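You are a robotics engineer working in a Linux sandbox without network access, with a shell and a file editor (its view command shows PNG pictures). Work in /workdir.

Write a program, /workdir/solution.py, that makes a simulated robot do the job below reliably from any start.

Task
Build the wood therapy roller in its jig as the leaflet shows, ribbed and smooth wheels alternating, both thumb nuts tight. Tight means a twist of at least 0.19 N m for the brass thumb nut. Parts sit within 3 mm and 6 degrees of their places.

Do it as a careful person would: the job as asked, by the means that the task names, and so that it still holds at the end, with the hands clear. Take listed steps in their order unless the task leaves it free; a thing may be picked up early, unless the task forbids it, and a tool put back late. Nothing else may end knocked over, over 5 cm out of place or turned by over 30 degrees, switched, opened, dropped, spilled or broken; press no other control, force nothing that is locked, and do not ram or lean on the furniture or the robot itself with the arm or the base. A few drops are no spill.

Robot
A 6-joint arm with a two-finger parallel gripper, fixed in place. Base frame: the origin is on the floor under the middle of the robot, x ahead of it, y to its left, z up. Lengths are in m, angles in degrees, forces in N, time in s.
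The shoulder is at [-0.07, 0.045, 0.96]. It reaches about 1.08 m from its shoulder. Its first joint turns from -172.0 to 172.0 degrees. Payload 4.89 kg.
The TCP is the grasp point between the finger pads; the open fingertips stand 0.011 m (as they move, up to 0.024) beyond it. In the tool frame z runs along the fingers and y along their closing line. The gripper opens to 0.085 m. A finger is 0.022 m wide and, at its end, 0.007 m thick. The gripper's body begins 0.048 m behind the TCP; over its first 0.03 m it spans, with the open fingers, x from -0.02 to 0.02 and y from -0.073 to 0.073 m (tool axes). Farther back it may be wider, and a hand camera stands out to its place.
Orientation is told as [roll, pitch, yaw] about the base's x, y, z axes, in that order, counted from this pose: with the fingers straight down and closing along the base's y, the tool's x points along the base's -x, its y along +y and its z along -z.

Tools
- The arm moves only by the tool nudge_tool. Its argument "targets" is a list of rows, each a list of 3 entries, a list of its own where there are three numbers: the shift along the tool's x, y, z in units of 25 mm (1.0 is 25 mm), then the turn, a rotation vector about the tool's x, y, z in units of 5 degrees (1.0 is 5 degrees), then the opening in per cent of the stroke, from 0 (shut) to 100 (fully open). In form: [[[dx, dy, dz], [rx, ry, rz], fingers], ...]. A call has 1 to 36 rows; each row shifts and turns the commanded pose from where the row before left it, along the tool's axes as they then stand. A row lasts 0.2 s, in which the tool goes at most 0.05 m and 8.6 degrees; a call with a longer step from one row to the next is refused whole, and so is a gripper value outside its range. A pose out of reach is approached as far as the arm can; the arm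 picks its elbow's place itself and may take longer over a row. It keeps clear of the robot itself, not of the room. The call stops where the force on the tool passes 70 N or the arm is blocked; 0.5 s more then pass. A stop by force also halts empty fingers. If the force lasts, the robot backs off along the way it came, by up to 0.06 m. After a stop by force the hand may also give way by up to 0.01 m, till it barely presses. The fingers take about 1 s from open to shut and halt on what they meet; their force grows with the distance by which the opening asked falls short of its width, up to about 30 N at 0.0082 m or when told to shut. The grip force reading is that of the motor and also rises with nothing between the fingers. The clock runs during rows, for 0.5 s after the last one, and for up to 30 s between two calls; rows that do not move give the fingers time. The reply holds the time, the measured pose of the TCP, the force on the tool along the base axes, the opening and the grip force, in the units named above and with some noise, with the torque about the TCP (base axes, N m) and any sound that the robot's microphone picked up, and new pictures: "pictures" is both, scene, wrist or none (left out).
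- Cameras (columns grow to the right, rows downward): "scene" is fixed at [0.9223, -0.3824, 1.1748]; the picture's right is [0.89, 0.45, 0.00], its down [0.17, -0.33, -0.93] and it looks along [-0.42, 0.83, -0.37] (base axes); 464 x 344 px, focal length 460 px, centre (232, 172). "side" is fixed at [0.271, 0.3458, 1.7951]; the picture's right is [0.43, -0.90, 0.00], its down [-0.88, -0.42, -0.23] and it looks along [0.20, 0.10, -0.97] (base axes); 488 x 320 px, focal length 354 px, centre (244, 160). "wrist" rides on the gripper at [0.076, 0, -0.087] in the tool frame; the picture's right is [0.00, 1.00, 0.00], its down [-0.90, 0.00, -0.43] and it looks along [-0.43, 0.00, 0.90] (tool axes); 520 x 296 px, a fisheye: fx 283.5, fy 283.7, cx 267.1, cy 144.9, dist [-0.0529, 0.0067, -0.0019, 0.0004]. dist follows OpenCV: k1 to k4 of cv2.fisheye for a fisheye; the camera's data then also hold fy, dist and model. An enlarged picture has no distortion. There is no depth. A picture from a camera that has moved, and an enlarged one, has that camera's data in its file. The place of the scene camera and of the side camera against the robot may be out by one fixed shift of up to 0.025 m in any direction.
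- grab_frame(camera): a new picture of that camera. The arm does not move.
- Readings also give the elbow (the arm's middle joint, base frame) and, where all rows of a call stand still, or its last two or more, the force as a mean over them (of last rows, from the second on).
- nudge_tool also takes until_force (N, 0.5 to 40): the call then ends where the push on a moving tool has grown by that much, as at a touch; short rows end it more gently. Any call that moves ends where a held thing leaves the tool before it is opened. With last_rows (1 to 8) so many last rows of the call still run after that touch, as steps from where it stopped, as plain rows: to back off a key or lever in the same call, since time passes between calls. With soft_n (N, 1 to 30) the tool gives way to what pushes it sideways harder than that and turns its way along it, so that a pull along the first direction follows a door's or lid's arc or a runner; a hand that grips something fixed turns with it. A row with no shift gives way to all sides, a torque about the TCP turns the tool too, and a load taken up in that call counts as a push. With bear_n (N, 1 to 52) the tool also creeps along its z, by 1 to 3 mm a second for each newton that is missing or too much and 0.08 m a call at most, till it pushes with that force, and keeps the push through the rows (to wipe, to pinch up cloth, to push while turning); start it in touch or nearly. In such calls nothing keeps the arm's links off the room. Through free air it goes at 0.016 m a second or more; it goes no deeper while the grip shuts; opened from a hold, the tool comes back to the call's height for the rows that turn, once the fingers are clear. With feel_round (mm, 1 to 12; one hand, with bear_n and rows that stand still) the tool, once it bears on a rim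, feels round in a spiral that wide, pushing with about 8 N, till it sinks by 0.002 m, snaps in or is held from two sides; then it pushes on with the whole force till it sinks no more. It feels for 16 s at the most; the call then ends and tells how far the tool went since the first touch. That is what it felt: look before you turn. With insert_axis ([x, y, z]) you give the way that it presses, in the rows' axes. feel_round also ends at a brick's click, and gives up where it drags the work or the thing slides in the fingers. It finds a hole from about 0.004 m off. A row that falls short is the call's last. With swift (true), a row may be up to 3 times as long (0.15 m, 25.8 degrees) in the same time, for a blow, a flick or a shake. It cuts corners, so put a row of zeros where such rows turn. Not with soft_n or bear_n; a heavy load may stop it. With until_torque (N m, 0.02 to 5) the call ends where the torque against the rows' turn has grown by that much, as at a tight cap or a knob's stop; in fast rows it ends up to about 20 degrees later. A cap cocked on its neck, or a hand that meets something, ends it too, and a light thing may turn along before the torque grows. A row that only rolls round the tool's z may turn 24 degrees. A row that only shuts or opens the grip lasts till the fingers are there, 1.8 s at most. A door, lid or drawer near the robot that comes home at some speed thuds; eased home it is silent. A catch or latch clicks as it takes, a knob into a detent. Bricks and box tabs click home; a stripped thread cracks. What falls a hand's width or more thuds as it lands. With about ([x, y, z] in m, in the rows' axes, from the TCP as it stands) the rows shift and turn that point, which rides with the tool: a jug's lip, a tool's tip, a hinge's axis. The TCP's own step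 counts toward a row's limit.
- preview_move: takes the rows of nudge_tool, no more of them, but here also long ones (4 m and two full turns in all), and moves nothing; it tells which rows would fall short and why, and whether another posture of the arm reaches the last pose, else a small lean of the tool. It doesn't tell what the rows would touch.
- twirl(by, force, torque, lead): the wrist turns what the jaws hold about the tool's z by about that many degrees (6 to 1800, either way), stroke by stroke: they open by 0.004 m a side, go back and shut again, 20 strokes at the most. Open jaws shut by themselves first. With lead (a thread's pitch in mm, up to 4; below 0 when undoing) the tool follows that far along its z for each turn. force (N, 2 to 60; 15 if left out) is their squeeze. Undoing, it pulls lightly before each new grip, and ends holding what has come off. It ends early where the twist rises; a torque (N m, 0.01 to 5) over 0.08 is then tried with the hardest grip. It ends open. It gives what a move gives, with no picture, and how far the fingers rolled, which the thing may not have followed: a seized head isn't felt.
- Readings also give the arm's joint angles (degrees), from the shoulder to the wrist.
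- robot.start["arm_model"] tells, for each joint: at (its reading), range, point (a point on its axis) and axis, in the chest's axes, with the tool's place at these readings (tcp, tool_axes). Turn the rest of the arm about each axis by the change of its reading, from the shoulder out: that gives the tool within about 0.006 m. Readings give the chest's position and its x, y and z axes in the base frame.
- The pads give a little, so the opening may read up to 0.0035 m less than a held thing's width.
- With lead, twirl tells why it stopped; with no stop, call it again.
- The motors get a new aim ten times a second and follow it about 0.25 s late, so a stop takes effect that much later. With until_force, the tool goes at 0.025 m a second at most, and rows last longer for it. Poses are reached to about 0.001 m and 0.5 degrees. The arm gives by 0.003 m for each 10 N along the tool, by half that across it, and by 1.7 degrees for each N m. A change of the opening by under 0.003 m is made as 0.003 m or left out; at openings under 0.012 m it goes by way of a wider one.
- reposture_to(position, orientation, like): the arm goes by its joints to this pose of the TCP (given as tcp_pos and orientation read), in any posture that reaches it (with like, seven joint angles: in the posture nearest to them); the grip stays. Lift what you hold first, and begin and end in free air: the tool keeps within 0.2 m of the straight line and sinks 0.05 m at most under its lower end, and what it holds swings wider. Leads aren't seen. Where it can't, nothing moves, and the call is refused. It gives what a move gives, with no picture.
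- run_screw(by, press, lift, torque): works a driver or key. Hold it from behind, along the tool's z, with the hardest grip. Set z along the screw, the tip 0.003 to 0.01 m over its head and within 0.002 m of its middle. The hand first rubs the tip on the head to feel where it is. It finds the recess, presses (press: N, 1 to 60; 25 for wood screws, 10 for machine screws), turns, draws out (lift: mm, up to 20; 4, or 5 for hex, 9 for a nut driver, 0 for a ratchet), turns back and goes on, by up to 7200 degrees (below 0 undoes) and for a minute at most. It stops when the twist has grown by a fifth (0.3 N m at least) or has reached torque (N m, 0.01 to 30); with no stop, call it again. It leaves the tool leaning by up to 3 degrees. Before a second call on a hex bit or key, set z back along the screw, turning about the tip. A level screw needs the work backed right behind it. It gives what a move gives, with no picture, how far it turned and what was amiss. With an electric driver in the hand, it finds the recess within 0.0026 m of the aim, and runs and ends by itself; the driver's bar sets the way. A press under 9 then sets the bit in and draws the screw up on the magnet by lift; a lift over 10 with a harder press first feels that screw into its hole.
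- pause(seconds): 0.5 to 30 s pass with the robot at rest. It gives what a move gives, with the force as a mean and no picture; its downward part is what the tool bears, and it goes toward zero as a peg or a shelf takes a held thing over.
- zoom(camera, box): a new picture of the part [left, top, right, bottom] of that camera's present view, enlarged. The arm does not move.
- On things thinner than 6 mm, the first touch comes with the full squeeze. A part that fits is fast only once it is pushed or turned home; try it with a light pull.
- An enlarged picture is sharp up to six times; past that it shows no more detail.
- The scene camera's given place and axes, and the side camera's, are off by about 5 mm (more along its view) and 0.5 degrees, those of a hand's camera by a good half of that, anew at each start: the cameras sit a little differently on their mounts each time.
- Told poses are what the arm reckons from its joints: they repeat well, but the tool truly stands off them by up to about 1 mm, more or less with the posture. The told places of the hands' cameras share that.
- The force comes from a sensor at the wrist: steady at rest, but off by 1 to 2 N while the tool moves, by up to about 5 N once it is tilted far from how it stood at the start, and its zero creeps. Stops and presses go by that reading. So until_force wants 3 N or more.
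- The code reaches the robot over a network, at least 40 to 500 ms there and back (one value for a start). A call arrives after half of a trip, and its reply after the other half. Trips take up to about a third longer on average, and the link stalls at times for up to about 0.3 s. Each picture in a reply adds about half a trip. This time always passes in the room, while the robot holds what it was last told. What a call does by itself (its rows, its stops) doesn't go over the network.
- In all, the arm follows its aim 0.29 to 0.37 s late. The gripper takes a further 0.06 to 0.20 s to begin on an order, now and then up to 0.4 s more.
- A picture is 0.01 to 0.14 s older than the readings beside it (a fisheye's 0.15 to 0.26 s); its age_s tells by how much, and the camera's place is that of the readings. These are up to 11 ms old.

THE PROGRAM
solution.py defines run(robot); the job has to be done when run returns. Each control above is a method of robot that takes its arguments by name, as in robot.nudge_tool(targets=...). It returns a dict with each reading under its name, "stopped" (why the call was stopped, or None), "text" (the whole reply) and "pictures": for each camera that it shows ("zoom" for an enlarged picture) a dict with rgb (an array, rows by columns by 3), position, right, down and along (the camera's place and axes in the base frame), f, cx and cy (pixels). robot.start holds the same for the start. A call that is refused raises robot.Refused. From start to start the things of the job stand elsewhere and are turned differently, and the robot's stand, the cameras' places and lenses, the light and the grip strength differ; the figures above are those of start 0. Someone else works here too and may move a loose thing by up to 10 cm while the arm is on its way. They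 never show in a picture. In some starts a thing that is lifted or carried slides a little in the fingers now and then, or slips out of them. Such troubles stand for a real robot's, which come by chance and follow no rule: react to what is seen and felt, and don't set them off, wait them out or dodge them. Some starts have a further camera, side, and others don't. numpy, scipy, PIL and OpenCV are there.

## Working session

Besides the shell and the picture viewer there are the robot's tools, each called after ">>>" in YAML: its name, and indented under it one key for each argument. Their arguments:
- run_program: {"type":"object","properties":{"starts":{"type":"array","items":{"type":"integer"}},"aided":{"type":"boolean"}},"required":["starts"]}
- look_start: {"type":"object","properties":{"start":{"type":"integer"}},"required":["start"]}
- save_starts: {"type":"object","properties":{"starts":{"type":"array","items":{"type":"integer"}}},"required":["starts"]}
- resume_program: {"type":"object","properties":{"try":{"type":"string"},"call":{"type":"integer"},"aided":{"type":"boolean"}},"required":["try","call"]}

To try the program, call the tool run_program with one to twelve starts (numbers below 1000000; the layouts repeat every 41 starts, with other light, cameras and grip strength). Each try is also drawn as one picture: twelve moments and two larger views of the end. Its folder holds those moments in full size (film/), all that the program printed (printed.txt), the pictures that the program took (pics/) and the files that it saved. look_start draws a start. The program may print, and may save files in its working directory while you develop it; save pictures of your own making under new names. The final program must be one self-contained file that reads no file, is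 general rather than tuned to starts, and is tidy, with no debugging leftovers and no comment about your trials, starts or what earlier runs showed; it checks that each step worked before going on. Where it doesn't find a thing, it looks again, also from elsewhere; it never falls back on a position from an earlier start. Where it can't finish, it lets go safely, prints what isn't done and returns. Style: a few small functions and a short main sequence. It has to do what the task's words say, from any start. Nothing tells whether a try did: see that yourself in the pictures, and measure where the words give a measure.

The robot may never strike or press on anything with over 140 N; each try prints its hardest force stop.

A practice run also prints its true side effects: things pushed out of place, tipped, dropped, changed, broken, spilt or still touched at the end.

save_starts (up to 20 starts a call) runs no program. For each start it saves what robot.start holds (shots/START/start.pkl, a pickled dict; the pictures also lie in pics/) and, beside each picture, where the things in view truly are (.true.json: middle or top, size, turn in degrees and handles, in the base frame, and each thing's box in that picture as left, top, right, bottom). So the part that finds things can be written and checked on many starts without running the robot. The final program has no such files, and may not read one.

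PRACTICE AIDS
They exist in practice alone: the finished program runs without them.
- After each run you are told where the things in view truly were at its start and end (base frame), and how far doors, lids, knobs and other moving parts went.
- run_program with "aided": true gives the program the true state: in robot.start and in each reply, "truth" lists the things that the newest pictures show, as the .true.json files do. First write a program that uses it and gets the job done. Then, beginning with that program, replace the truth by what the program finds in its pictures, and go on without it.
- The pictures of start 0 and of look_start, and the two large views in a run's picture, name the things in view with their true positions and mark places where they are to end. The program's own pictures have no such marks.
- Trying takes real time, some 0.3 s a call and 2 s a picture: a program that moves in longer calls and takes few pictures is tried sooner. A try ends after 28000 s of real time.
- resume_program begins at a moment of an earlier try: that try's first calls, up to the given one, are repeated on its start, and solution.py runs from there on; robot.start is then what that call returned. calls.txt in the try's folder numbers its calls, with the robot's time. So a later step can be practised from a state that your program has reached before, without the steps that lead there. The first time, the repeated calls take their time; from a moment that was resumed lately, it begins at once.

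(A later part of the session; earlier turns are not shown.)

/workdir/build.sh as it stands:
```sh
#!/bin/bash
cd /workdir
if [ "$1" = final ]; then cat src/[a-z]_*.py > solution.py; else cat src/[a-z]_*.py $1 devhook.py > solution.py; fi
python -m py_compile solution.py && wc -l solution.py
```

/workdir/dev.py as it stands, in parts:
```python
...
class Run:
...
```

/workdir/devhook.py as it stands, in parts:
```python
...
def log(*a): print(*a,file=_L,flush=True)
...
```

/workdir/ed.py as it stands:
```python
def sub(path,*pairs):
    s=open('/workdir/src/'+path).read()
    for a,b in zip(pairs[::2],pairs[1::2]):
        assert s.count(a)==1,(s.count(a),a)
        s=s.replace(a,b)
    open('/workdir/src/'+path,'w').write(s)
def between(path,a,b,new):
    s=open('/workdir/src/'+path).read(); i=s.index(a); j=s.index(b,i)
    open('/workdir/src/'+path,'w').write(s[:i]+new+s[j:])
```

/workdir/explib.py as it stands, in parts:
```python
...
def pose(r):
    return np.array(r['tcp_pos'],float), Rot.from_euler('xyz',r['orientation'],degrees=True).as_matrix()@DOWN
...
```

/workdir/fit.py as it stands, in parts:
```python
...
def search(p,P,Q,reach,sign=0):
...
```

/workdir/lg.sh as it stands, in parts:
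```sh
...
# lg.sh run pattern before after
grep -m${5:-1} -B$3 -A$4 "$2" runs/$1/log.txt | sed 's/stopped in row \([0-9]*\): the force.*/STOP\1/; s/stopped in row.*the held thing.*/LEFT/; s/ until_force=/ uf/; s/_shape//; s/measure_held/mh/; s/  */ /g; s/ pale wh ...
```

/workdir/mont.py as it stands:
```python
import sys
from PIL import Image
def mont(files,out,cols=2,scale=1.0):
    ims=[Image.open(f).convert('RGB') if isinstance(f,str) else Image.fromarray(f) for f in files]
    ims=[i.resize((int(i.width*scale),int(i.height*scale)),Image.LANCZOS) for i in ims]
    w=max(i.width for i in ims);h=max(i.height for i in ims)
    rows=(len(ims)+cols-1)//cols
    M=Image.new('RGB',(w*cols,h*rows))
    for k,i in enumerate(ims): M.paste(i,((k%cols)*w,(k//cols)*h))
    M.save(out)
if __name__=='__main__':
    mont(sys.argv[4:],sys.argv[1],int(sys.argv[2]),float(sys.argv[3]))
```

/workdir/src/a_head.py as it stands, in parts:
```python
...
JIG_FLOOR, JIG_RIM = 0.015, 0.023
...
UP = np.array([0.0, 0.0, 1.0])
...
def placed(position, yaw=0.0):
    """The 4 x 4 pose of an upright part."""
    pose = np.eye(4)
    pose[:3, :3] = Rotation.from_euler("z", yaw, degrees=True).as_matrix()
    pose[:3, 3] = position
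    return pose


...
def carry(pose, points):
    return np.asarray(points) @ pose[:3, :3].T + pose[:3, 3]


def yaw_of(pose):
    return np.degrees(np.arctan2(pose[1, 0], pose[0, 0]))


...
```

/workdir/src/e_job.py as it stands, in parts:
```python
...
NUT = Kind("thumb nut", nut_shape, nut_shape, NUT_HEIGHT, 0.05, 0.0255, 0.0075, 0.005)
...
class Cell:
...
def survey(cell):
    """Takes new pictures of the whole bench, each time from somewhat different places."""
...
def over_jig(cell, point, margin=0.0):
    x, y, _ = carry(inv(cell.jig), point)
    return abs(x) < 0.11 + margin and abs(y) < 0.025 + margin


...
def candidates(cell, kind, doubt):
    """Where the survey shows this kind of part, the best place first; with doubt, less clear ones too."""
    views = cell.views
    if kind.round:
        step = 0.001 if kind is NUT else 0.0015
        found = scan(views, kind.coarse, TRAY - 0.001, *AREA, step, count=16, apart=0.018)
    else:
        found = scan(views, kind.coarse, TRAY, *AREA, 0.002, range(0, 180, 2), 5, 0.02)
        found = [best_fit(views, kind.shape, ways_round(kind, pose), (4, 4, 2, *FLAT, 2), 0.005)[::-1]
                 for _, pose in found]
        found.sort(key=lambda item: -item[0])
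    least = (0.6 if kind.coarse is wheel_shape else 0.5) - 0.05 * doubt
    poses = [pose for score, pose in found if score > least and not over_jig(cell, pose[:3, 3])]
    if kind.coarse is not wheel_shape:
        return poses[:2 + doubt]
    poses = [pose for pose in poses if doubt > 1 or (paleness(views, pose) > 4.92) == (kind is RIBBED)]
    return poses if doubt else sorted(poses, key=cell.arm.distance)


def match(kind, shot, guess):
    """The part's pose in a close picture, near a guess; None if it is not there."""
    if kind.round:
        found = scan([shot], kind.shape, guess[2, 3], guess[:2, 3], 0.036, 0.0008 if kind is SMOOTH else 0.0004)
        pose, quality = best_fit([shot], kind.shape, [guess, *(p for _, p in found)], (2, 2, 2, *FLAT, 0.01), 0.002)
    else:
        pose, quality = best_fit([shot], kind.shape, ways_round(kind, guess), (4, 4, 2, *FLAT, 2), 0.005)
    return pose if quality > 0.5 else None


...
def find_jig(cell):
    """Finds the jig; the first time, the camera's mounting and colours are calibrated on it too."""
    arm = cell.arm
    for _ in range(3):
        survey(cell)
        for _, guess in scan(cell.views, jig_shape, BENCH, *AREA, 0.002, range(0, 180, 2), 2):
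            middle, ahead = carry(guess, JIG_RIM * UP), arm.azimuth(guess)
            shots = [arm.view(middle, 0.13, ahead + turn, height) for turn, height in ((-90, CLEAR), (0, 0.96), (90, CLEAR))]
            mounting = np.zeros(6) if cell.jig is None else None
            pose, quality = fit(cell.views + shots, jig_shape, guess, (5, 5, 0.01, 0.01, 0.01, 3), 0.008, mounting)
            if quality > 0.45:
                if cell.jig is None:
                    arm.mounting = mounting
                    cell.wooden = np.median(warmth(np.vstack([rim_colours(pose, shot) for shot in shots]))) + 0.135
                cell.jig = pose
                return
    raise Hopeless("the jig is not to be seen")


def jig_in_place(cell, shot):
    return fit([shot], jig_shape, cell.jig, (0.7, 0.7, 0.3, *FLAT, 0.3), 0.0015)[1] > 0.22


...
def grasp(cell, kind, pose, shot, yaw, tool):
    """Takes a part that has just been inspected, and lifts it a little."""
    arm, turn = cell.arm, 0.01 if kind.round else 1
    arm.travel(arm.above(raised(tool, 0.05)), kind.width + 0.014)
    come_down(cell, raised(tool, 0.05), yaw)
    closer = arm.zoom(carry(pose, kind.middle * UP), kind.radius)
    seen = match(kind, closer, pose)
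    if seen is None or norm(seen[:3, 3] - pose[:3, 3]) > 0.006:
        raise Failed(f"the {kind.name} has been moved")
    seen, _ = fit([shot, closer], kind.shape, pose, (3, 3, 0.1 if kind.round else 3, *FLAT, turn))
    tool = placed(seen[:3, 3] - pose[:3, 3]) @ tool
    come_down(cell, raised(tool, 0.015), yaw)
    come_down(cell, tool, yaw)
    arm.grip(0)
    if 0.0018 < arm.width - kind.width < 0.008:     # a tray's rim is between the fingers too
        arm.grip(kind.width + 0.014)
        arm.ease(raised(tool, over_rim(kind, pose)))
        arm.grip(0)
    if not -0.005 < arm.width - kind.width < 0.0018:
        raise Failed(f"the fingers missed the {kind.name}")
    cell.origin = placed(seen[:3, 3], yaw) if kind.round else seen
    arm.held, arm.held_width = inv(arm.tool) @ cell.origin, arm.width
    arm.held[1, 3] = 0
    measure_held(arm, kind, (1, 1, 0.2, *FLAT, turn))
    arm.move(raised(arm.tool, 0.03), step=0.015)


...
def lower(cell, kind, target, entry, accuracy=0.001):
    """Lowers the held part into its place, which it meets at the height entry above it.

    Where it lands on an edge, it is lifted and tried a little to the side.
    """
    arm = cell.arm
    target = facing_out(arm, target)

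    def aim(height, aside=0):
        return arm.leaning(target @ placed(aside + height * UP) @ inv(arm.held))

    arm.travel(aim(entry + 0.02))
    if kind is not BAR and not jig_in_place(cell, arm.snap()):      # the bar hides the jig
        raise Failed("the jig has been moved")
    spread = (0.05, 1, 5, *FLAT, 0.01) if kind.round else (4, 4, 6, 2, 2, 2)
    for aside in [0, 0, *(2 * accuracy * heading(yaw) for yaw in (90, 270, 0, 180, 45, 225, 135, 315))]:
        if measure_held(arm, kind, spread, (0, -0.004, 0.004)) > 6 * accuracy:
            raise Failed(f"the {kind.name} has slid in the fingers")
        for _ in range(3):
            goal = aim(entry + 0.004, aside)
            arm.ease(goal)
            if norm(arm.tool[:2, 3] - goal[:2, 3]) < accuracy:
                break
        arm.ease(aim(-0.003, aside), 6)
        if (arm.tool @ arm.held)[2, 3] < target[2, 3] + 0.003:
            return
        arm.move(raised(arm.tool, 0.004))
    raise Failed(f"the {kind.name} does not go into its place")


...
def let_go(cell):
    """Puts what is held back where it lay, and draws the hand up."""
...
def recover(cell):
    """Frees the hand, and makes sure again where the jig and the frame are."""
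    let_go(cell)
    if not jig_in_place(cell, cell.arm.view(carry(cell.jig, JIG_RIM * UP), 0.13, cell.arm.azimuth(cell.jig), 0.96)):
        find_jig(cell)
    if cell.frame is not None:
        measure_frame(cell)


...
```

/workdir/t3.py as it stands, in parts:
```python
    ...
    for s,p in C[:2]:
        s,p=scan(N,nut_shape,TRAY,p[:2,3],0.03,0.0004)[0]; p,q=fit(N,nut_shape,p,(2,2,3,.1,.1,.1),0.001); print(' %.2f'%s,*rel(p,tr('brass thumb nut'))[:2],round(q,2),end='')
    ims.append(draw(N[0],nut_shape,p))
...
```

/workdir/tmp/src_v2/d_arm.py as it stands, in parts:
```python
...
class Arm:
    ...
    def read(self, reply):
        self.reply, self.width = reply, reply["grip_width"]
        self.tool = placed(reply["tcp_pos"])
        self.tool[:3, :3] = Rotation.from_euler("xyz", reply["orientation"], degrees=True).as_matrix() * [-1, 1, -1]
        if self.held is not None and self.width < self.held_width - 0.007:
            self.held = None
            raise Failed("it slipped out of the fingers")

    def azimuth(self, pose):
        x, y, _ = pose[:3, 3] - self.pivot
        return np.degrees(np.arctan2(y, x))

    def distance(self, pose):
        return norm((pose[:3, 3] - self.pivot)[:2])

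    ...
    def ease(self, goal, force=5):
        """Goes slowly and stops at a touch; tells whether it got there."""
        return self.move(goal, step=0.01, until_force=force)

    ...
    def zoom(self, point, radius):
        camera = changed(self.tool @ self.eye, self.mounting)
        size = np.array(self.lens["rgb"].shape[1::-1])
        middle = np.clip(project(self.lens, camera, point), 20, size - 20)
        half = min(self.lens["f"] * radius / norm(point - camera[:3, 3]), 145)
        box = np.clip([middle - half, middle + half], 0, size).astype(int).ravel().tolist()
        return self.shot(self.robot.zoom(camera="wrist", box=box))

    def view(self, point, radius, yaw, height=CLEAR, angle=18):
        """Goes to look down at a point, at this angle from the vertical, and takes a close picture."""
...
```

```bash
cd /workdir && python - <<'E'
from dev import *
import re
R=Run('015_start19'); J=placed([.586,.445,.74],33)
print('jig est',carry(inv(J),R.fits[0]['pose'][:3,3])*1e3,yaw_of(R.fits[0]['pose']))
L=open(R.dir+'/log.txt').read()
for m in re.finditer(r'#(\d+) t\d+ rows\d+ g0 until_force=(\d) -> \[(.*?)\] (\[.*?\]) w\S+ F(\[.*?\])',L):
    if int(m[1])<110: print(m[1],m[2],carry(inv(J),np.array(m[3].split(),float)/1e3).round(4)*1e3,m[4],m[5])
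E
grep -h "fit match" runs/01[35]*/log.txt | python -c "
import sys,re,collections,numpy as np
b=collections.defaultdict(list);last=None
for l in sys.stdin:
    m=re.search(r'match (\w+) (\[\d+\]).* q([\d.]+) .*d=\[(.*?)\]',l); d=np.linalg.norm(np.array(m[4].split(),float))
    if last==(m[1],m[2]):
        if float(m[3])>b[m[1]][-1][0]: b[m[1]][-1]=(float(m[3]),d)
    else: b[m[1]].append((float(m[3]),d))
    last=(m[1],m[2])
for k,v in b.items(): print(k,len(v),'true',sorted(q for q,d in v if d<6)[:6],'false',sorted(q for q,d in v if d>=6)[-6:])
"
```

```text
jig est [-0.44 -0.5  -0.  ] 32.640689177314954
29 5 [ -1.1   0.2 122.6] [-0.1, -0.1, 122.6] [-0.9, 0.8, -1.8]
30 6 [ -1.5   0.1 117.2] [0.0, -0.2, 122.7] [-1.3, 0.0, -3.2]
33 5 [ -1.2   0.2 122.4] [-1.4, 0.3, 123.3] [-0.6, 0.3, -3.2]
34 6 [ -1.4   0.4 118.4] [-1.4, 0.2, 123.3] [-1.0, 1.0, -1.7]
37 5 [ -1.4  -1.6 122. ] [-1.4, 0.2, 123.3] [-1.4, 0.5, -2.8]
38 6 [ -1.6  -1.5 119.1] [-1.3, -0.3, 122.8] [-0.9, 0.1, -2.2]
41 5 [ -1.3   1.9 122.2] [-1.3, -0.3, 123.3] [-0.8, -0.1, -2.9]
42 6 [ -1.5   1.8 119.2] [-1.2, -0.3, 123.3] [-1.5, 0.1, -2.5]
45 5 [ -3.2  -0.1 122.2] [-1.1, -0.3, 123.3] [-1.2, 0.0, -2.3]
46 6 [ -3.4  -0.1 118.7] [-0.8, -0.2, 123.3] [-0.3, 0.5, -2.3]
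49 5 [  0.7   1.  122. ] [-1.2, 0.3, 122.8] [-1.8, 0.1, -2.8]
50 6 [  1.4   0.1 114.2] [-1.8, -0.2, 122.9] [-1.0, 1.0, -2.6]
53 5 [ -2.8  -1.6 118.9] [0.6, -0.7, 122.8] [-1.3, 0.2, -2.3]
54 6 [ -2.   -1.4 115.2] [1.1, -0.7, 122.9] [-1.5, 0.9, -2.8]
57 5 [ -0.2   1.5 120.5] [-0.7, -0.7, 122.9] [-0.7, 0.2, -2.7]
58 6 [  0.    1.7 117.3] [-1.1, -0.7, 122.9] [-1.1, 0.5, -2.9]
61 5 [  0.1  -1.4 120.4] [-0.5, 0.2, 123.3] [-0.9, 0.7, -3.0]
62 6 [  0.7  -1.4 116.7] [-0.6, 0.2, 123.3] [-1.5, 0.3, -1.9]
65 5 [ -2.4   1.2 119.3] [-0.4, -1.0, 122.7] [-1.0, 0.8, -2.2]
66 6 [ -2.1   0.9 116.5] [-0.5, -1.0, 122.7] [-1.1, 0.7, -2.7]
70 5 [  50.6 -242.1   97.4] [-0.9, -0.7, -50.4] [-1.0, 0.7, -2.7]
89 5 [ -0.9  -0.5 121.9] [0.4, 0.3, 122.9] [-1.0, 0.5, -2.1]
90 6 [ -0.8  -0.5 116.6] [0.4, 0.2, 122.9] [-0.6, 0.1, -2.4]
93 5 [ -1.3  -0.1 122.6] [-1.2, 0.2, 122.3] [-1.2, 0.4, -3.3]
94 6 [ -0.8   0.3 111.3] [-1.1, 0.2, 122.8] [-1.1, 0.0, -2.6]
frame_shape 44 true [0.25, 0.28, 0.65, 0.66, 0.67, 0.69] false [0.07, 0.29]
bore_shape 247 true [0.98, 0.98, 1.0, 1.0, 1.0, 1.0] false [0.15, 0.17, 0.31, 0.38, 0.4, 0.44]
smooth_shape 232 true [0.21, 0.56, 0.69, 0.71, 0.73, 0.81] false [0.0, 0.04, 0.06, 0.06, 0.15, 0.29]
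bar_shape 32 true [0.82, 0.84, 0.84, 0.89, 0.9, 0.92] false []
nut_shape 87 true [0.72, 0.72, 0.75, 0.75, 0.76, 0.78] false [1.0, 1.0, 1.0, 1.0, 1.0, 1.0]
```

```bash
cd /workdir && cat > t23.py <<'E'
import re,glob,sys
for d in sorted(glob.glob('runs/'+sys.argv[1]+'*')):
    L=open(d+'/log.txt').read().split('\n'); steps=[]
    for l in L:
        if re.match('(seat|thread|lay|fit_nut)',l): steps.append([l,0])
        if 'until_force=6' in l: steps[-1][1]+=1
    print(d[5:],[f'{a}:{n}' for a,n in steps if n>1])
E
python t23.py 015
```

```text
015_start1 []
015_start11 []
015_start12 ['seat_frame:2', 'fit_nut 3:4']
015_start13 []
015_start14 ['thread_wheel 3 2:6']
015_start15 ['thread_wheel 1 2:2']
015_start16 ['seat_frame:2']
015_start17 []
015_start18 ['thread_wheel 0 3:2', 'thread_wheel 2 1:2']
015_start19 ['seat_frame:10', 'seat_frame:2']
```

```bash
cd /workdir && f(){ sed 's/stopped in row \([0-9]*\): the force.*/STOP\1/; s/ until_force=/ uf/; s/_shape//; s/measure_held/mh/; s/  */ /g; s/ pale wheel//; s/ dark wheel//; s/brass thumb //' | cut -c1-150; }; sed -n '/^thread_wheel 3 2/,/^thread_wheel 3 3/p' runs/015_start14/log.txt | grep -v "fit match\|step \[.* -\?[345]\.[0-9]*\]" | f | sed -n '3,30p'; echo; sed -n '/^fit_nut 3/,/twirl/p' runs/015_start12/log.txt | grep -v "fit match\|step \[.* -\?[345]\.[0-9]*\]" | f | sed -n '4,4p;11,40p'
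```

```text
 ribbing 0.201
 fit inspect bore [231] [438.3 778.7 744.0 y0.0 t0.0] q1.00 step [0. 0.1 0. ] true ribbed d=[ 0.3 -0.3] dz=0.0 yaw35 tilt0
 #234 t428 rows4 g67 -> [438.7 778.8 920.9] [0.0, -0.1, 54.1] w57.2 F[0.6, 0.0, -1.0] 
 #235 t433 rows13 g67 uf5 -> [438.7 778.8 819.7] [0.0, 0.0, 54.2] w57.2 F[0.3, -0.6, -0.7] 
 fit grasp bore [231, 236] [438.2 778.7 743.9 y0.0 t0.0] q0.99 step [-0.1 0.1 -0.1] true ribbed d=[ 0.2 -0.3] dz=-0.1 yaw35 tilt0
 #237 t436 rows6 g67 uf5 -> [437.7 778.7 784.5] [0.0, 0.0, 54.2] w57.2 F[0.7, -0.2, -0.1] 
 #238 t437 rows4 g67 uf5 -> [438.5 778.8 769.5] [0.0, 0.0, 54.2] w57.2 F[0.5, 0.9, -0.2] 
 #239 t440 rows1 g0 -> [438.6 778.8 769.8] [0.0, 0.0, 53.8] w44.1 F[0.5, 0.5, 0.3] 
 fit mh bore [240] [438.1 778.3 744.1 y54.1 t0.8] q1.00 step [-0.4 0.1 0.1] true ribbed d=[-0.9 -0.7] dz=0.1 yaw35 tilt0
 #241 t442 rows5 g0 -> [438.7 778.9 799.6] [0.0, 0.0, 53.8] w44.1 F[0.0, 0.0, -1.5] 
 #243 t444 rows6 g0 -> [438.9 779.1 920.3] [-0.1, 0.4, 53.8] w44.1 F[-0.2, -1.0, -0.5] 
 #244 t447 rows14 g0 -> [585.8 471.4 908.3] [0.0, 0.0, 129.5] w44.1 F[0.1, 0.2, -0.5] 
 fit jig_in_place jig [245] [604.0 449.6 740.1 y129.7 t0.0] q0.37 step [-0. -0.5 0.1] true roller jig d=[ 0. -0.4] dz=0.1 yaw130 tilt0
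 fit mh bore [246] [586.2 470.9 882.4 y129.8 t1.1] q1.00 step [-0. 0. 0.] true ribbed d=[ 0.2 -1.1] dz=0.4 yaw110 tilt0
 #247 t450 rows4 g0 uf5 -> [585.9 471.6 893.1] [0.0, 0.0, 129.5] w44.1 F[0.5, -0.7, -0.1] 
 #248 t452 rows7 g0 uf6 -> [586.8 471.1 860.6] [-0.1, -0.1, 129.4] w44.1 F[0.3, -0.9, -0.5] STOP6
 #249 t453 rows2 g0 -> [587.1 471.5 864.4] [-0.1, 0.0, 129.4] w44.1 F[1.7, -2.5, -2.0] 
 fit mh bore [250] [587.6 470.8 838.3 y129.7 t0.6] q0.67 step [-0. 0.1 -0.5] true ribbed d=[ 0.6 -1.2] dz=-0.7 yaw110 tilt0
 #251 t456 rows5 g0 uf5 -> [585.3 471.9 894.3] [-0.1, -0.1, 129.4] w44.1 F[-0.1, -1.3, -0.8] 
 #252 t457 rows7 g0 uf6 -> [586.5 470.8 884.5] [-0.1, 0.0, 129.4] w44.1 F[1.6, -1.8, -2.7] STOP3
 #253 t459 rows2 g0 -> [585.1 471.5 889. ] [-0.1, -0.1, 129.4] w44.1 F[0.4, -0.2, -1.2] 
 fit mh bore [254] [585.5 471.2 863.2 y129.7 t1.1] q1.00 step [ 0. -0.1 0.6] true ribbed d=[ 0.5 -0.8] dz=0.2 yaw110 tilt0
 #255 t460 rows2 g0 uf5 -> [584.6 470.3 892.9] [-0.1, -0.1, 129.9] w44.1 F[0.8, -0.3, -0.9] 
 #256 t462 rows7 g0 uf6 -> [585.3 470. 885.2] [-0.4, 0.1, 129.9] w44.1 F[1.1, -0.1, -0.9] STOP3
 #257 t463 rows2 g0 -> [584.2 469.5 889.1] [0.1, -0.2, 129.9] w44.1 F[0.5, 0.3, -1.3] 
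 fit mh bore [258] [584.4 468.7 863.8 y130.2 t0.8] q1.00 step [ 0. -0. 0.] true ribbed d=[ 0.4 -1.3] dz=0.8 yaw111 tilt0
 #259 t464 rows2 g0 uf5 -> [587.4 473.4 892.8] [0.1, -0.2, 129.4] w44.1 F[-0.1, 0.1, -0.9] 
 #260 t466 rows7 g0 uf6 -> [587.4 473.3 888.8] [0.1, -0.2, 129.4] w44.1 F[-0.1, -0.4, 0.6] STOP3

 fit fit_nut stud [418, 421] [769.7 463.3 755.9 y40.2 t0.1] q0.93 step [-0.3 1.6 0.4] true ribbed d=[-0.3 -0.7] dz=-13.1 yaw-61 tilt0
 candidates [(906, 94), (1001, 776)]
 #437 t937 rows21 g100 -> [929.2 95. 922. ] [0.0, 0.1, 6.3] w84.9 F[0.1, 0.1, -0.2] 
 fit inspect nut [438] [905.7 94.1 744.0 y-0.0 t0.0] q0.82 step [0.1 0. 0. ] true nut d=[-0.3 0.1] dz=0.0 yaw-59 tilt0
 #441 t941 rows7 g46 -> [906. 93.4 919.8] [0.2, -0.2, -23.8] w40.0 F[0.8, -0.2, -0.3] 
 #442 t946 rows12 g46 uf5 -> [905.7 94.5 820.1] [0.1, -0.2, -23.8] w40.0 F[0.4, -0.3, -0.2] 
 fit grasp nut [438, 443] [905.7 94.1 744.1 y0.0 t0.0] q0.78 step [0. 0. 0.1] true nut d=[-0.3 0.1] dz=0.1 yaw-59 tilt0
 #444 t949 rows6 g46 uf5 -> [905. 93.6 784.8] [-0.2, 0.2, -23.3] w40.0 F[0.2, -0.3, 0.3] 
 #445 t951 rows4 g46 uf5 -> [905.6 94.5 770.9] [-0.2, 0.2, -23.8] w40.0 F[0.2, -0.2, 0.4] 
 #446 t953 rows1 g0 -> [905.6 94.4 771. ] [-0.2, 0.2, -23.8] w24.8 F[0.1, -0.4, 0.4] 
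 fit mh nut [447] [906.2 93.8 743.8 y-23.7 t0.0] q0.79 step [ 0.4 -0.4 -0.2] true nut d=[ 0.2 -0.2] dz=-0.2 yaw-59 tilt0
 #448 t956 rows5 g0 -> [905.6 94.6 800.6] [-0.2, 0.2, -23.8] w24.8 F[0.4, -0.4, -1.4] 
 #450 t958 rows5 g0 -> [905.8 94.4 920.1] [-0.2, 0.2, -23.8] w24.8 F[0.1, -0.4, -1.4] 
 #451 t961 rows12 g0 -> [768.7 463.7 923.2] [-0.4, 0.1, 40.1] w24.8 F[0.4, -0.6, -0.9] 
 fit jig_in_place jig [452] [711.5 413.0 740.3 y40.0 t0.0] q0.40 step [ 0.1 -0.5 0.3] true roller jig d=[ 0.5 -0. ] dz=0.3 yaw40 tilt0
 fit mh nut [453] [769.8 463.5 896.2 y40.1 t0.0] q0.98 step [ 0. 0. -0.1] true nut d=[0.8 0.5] dz=0.2 yaw4 tilt0
 #454 t964 rows4 g0 uf5 -> [769.2 462.9 908.3] [-0.4, 0.1, 40.0] w24.8 F[0.6, -0.6, -0.5] 
 #455 t966 rows2 g0 uf5 -> [769. 463.9 908.1] [-0.2, 0.6, 40.0] w24.8 F[0.5, -0.5, -0.3] 
 #456 t967 rows2 g0 uf5 -> [768.2 462.8 907.7] [-0.1, 0.0, 40.0] w24.8 F[0.5, -0.3, -1.0] 
 #457 t969 rows4 g0 uf6 -> [768.3 462.8 903.1] [-0.1, -0.1, 40.0] w24.8 F[1.2, -0.2, 0.5] STOP4
 #458 t970 rows2 g0 -> [768.2 462.9 907. ] [-0.1, -0.1, 40.0] w24.8 F[0.5, -0.5, -1.1] 
 fit mh nut [459] [768.9 463.0 879.9 y40.1 t0.0] q1.00 step [0. 0. 0.] true nut d=[0.9 0. ] dz=-0.1 yaw4 tilt0
 #460 t972 rows2 g0 uf5 -> [769.2 462.8 907.6] [-0.1, 0.0, 40.0] w24.8 F[0.4, -0.3, -1.4] 
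 #461 t973 rows2 g0 uf5 -> [769.2 464.1 907.9] [-0.4, 0.6, 40.0] w24.8 F[0.4, -0.6, -1.0] 
 #462 t975 rows2 g0 uf5 -> [768.3 463.1 908.3] [0.1, 0.4, 40.0] w24.8 F[0.4, -0.4, -1.1] 
 #463 t976 rows4 g0 uf6 -> [768.6 463.1 902.7] [-0.1, 0.3, 40.0] w24.8 F[0.8, -0.4, -1.1] STOP3
 #464 t978 rows2 g0 -> [768.6 462.9 906.9] [0.0, 0.4, 40.0] w24.8 F[0.5, -0.1, -1.3] 
 fit mh nut [465] [769.3 463.0 879.7 y40.1 t0.0] q1.00 step [ 0. -0. 0.1] true nut d=[0.3 0. ] dz=-0.3 yaw4 tilt0
 #466 t980 rows2 g0 uf5 -> [768.4 464. 907.8] [-0.7, 0.1, 40.0] w24.8 F[0.5, -0.1, -1.2] 
 #467 t981 rows4 g0 uf6 -> [768.3 464.1 902.9] [-0.6, 0.1, 40.0] w24.8 F[0.2, -0.2, 0.4] STOP3
 #468 t983 rows2 g0 -> [768.2 464. 906.8] [-0.6, 0.1, 40.0] w24.8 F[0.3, -0.6, -1.3] 
```

```bash
cd /workdir && ls runs/002_start0/pics runs/003_start0/pics | head -40; ls tmp pics | head -60
```

```text
runs/002_start0/pics:
000_scene.json
000_scene.png
000_side.json
000_side.png
000_wrist.json
000_wrist.png
001_zoom.json
001_zoom.png
002_zoom.json
002_zoom.png
003_zoom.json
003_zoom.png
004_zoom.json
004_zoom.png
005_zoom.json
005_zoom.png
006_zoom.json
006_zoom.png
007_zoom.json
007_zoom.png
008_zoom.json
008_zoom.png
009_zoom.json
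009_zoom.png
010_zoom.json
010_zoom.png

runs/003_start0/pics:
000_scene.json
000_scene.png
000_side.json
000_side.png
000_wrist.json
000_wrist.png
002_wrist.json
002_wrist.png
005_wrist.json
005_wrist.png
006_zoom.json
pics:

tmp:
a.png
b.png
c.png
src_v1
src_v2
```

```bash
cd /workdir && python - <<'E'
import cv2,glob
from mont import mont
fs=sorted(glob.glob('runs/002_start0/pics/*zoom.png'))
mont([cv2.resize(cv2.imread(f)[...,::-1],(460,360)) for f in fs[:6]],'tmp/a.png',3,1)
E
```

```text
(no output)
```

View /workdir/tmp/a.png

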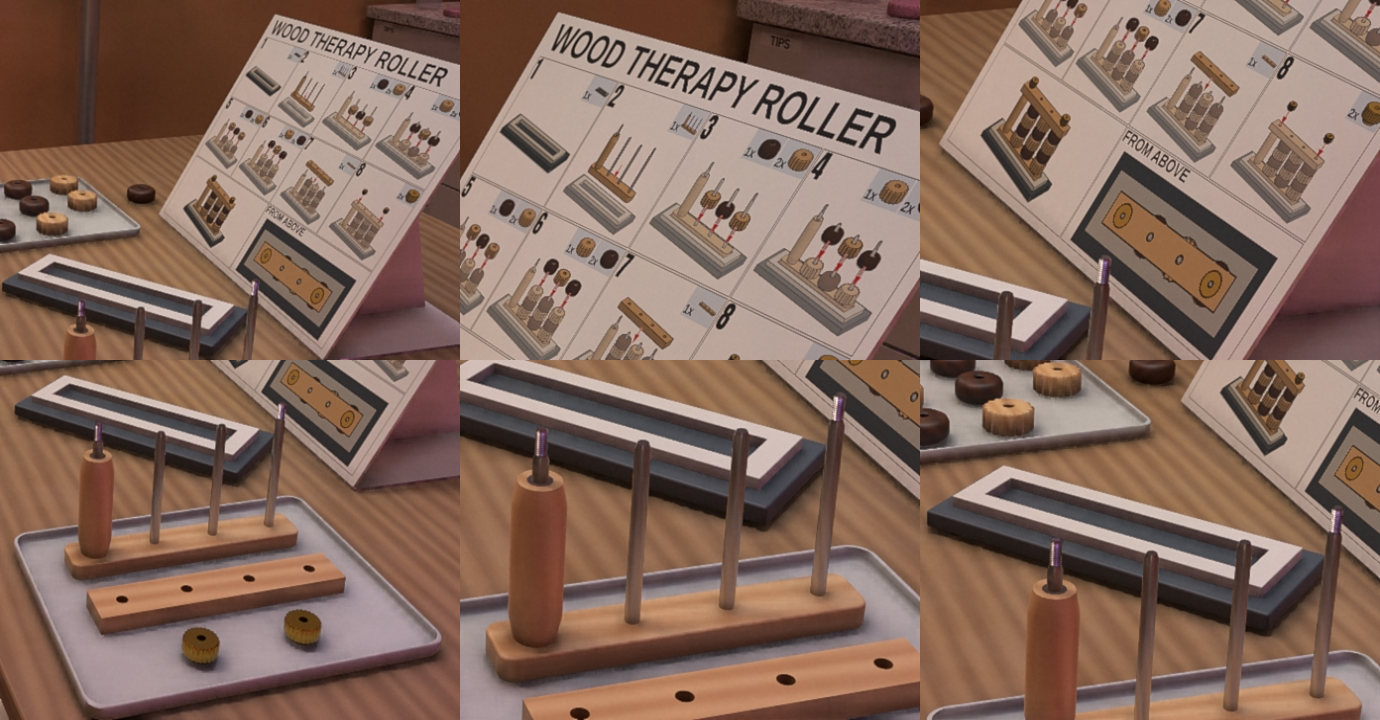

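```bash
cd /workdir && python - <<'E'
from ed import *
sub('e_job.py',
"""        for _ in range(3):
            goal = aim(entry + 0.004, aside)
            arm.ease(goal)
            if norm(arm.tool[:2, 3] - goal[:2, 3]) < accuracy:
                break
""","""        for _ in range(3):
            arm.ease(aim(entry + 0.004, aside))
            if norm((carry(inv(target), (arm.tool @ arm.held)[:3, 3]) - aside)[:2]) < 0.0006:
                break
""",
"if (arm.tool @ arm.held)[2, 3] < target[2, 3] + 0.003:","if (arm.tool @ arm.held)[2, 3] < target[2, 3] + max(0.003, entry - 0.024):",
"poses = [pose for score, pose in found if score > least and not over_jig(cell, pose[:3, 3])]",
"""poses = [pose for score, pose in found
             if score > least and cell.arm.distance(pose) < 1.1 and not over_jig(cell, pose[:3, 3])]""",
"return pose if quality > 0.5 else None","return pose if quality > (0.6 if kind is NUT else 0.5) else None",
'''    """Frees the hand, and makes sure again where the jig and the frame are."""
    let_go(cell)
    if not jig_in_place(cell, cell.arm.view(carry(cell.jig, JIG_RIM * UP), 0.13, cell.arm.azimuth(cell.jig), 0.96)):
        find_jig(cell)
''','''    """Frees the hand, and looks again where everything is."""
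    let_go(cell)
    if jig_in_place(cell, cell.arm.view(carry(cell.jig, JIG_RIM * UP), 0.13, cell.arm.azimuth(cell.jig), 0.96)):
        survey(cell)
    else:
        find_jig(cell)
''')
E
grep -n "def lower" -A32 src/e_job.py
```

```text
294:def lower(cell, kind, target, entry, accuracy=0.001):
295-    """Lowers the held part into its place, which it meets at the height entry above it.
296-
297-    Where it lands on an edge, it is lifted and tried a little to the side.
298-    """
299-    arm = cell.arm
300-    target = facing_out(arm, target)
301-
302-    def aim(height, aside=0):
303-        return arm.leaning(target @ placed(aside + height * UP) @ inv(arm.held))
304-
305-    arm.travel(aim(entry + 0.02))
306-    if kind is not BAR and not jig_in_place(cell, arm.snap()):      # the bar hides the jig
307-        raise Failed("the jig has been moved")
308-    spread = (0.05, 1, 5, *FLAT, 0.01) if kind.round else (4, 4, 6, 2, 2, 2)
309-    for aside in [0, 0, *(2 * accuracy * heading(yaw) for yaw in (90, 270, 0, 180, 45, 225, 135, 315))]:
310-        if measure_held(arm, kind, spread, (0, -0.004, 0.004)) > 6 * accuracy:
311-            raise Failed(f"the {kind.name} has slid in the fingers")
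312-        for _ in range(3):
313-            arm.ease(aim(entry + 0.004, aside))
314-            if norm((carry(inv(target), (arm.tool @ arm.held)[:3, 3]) - aside)[:2]) < 0.0006:
315-                break
316-        arm.ease(aim(-0.003, aside), 6)
317-        if (arm.tool @ arm.held)[2, 3] < target[2, 3] + max(0.003, entry - 0.024):
318-            return
319-        arm.move(raised(arm.tool, 0.004))
320-    raise Failed(f"the {kind.name} does not go into its place")
321-
322-
323-def bring(cell, kind, *place):
324-    """Fetches a part and lowers it. One that slips out over the jig may well fall into its place."""
325-    fetch(cell, kind)
326-    try:
```

```bash
cd /workdir && sed -i 's/- aside)\[:2\]) < 0.0006:/- aside)[:2]) < min(accuracy, 0.0006):/' src/e_job.py && ./build.sh
```

```text
1060 solution.py
```

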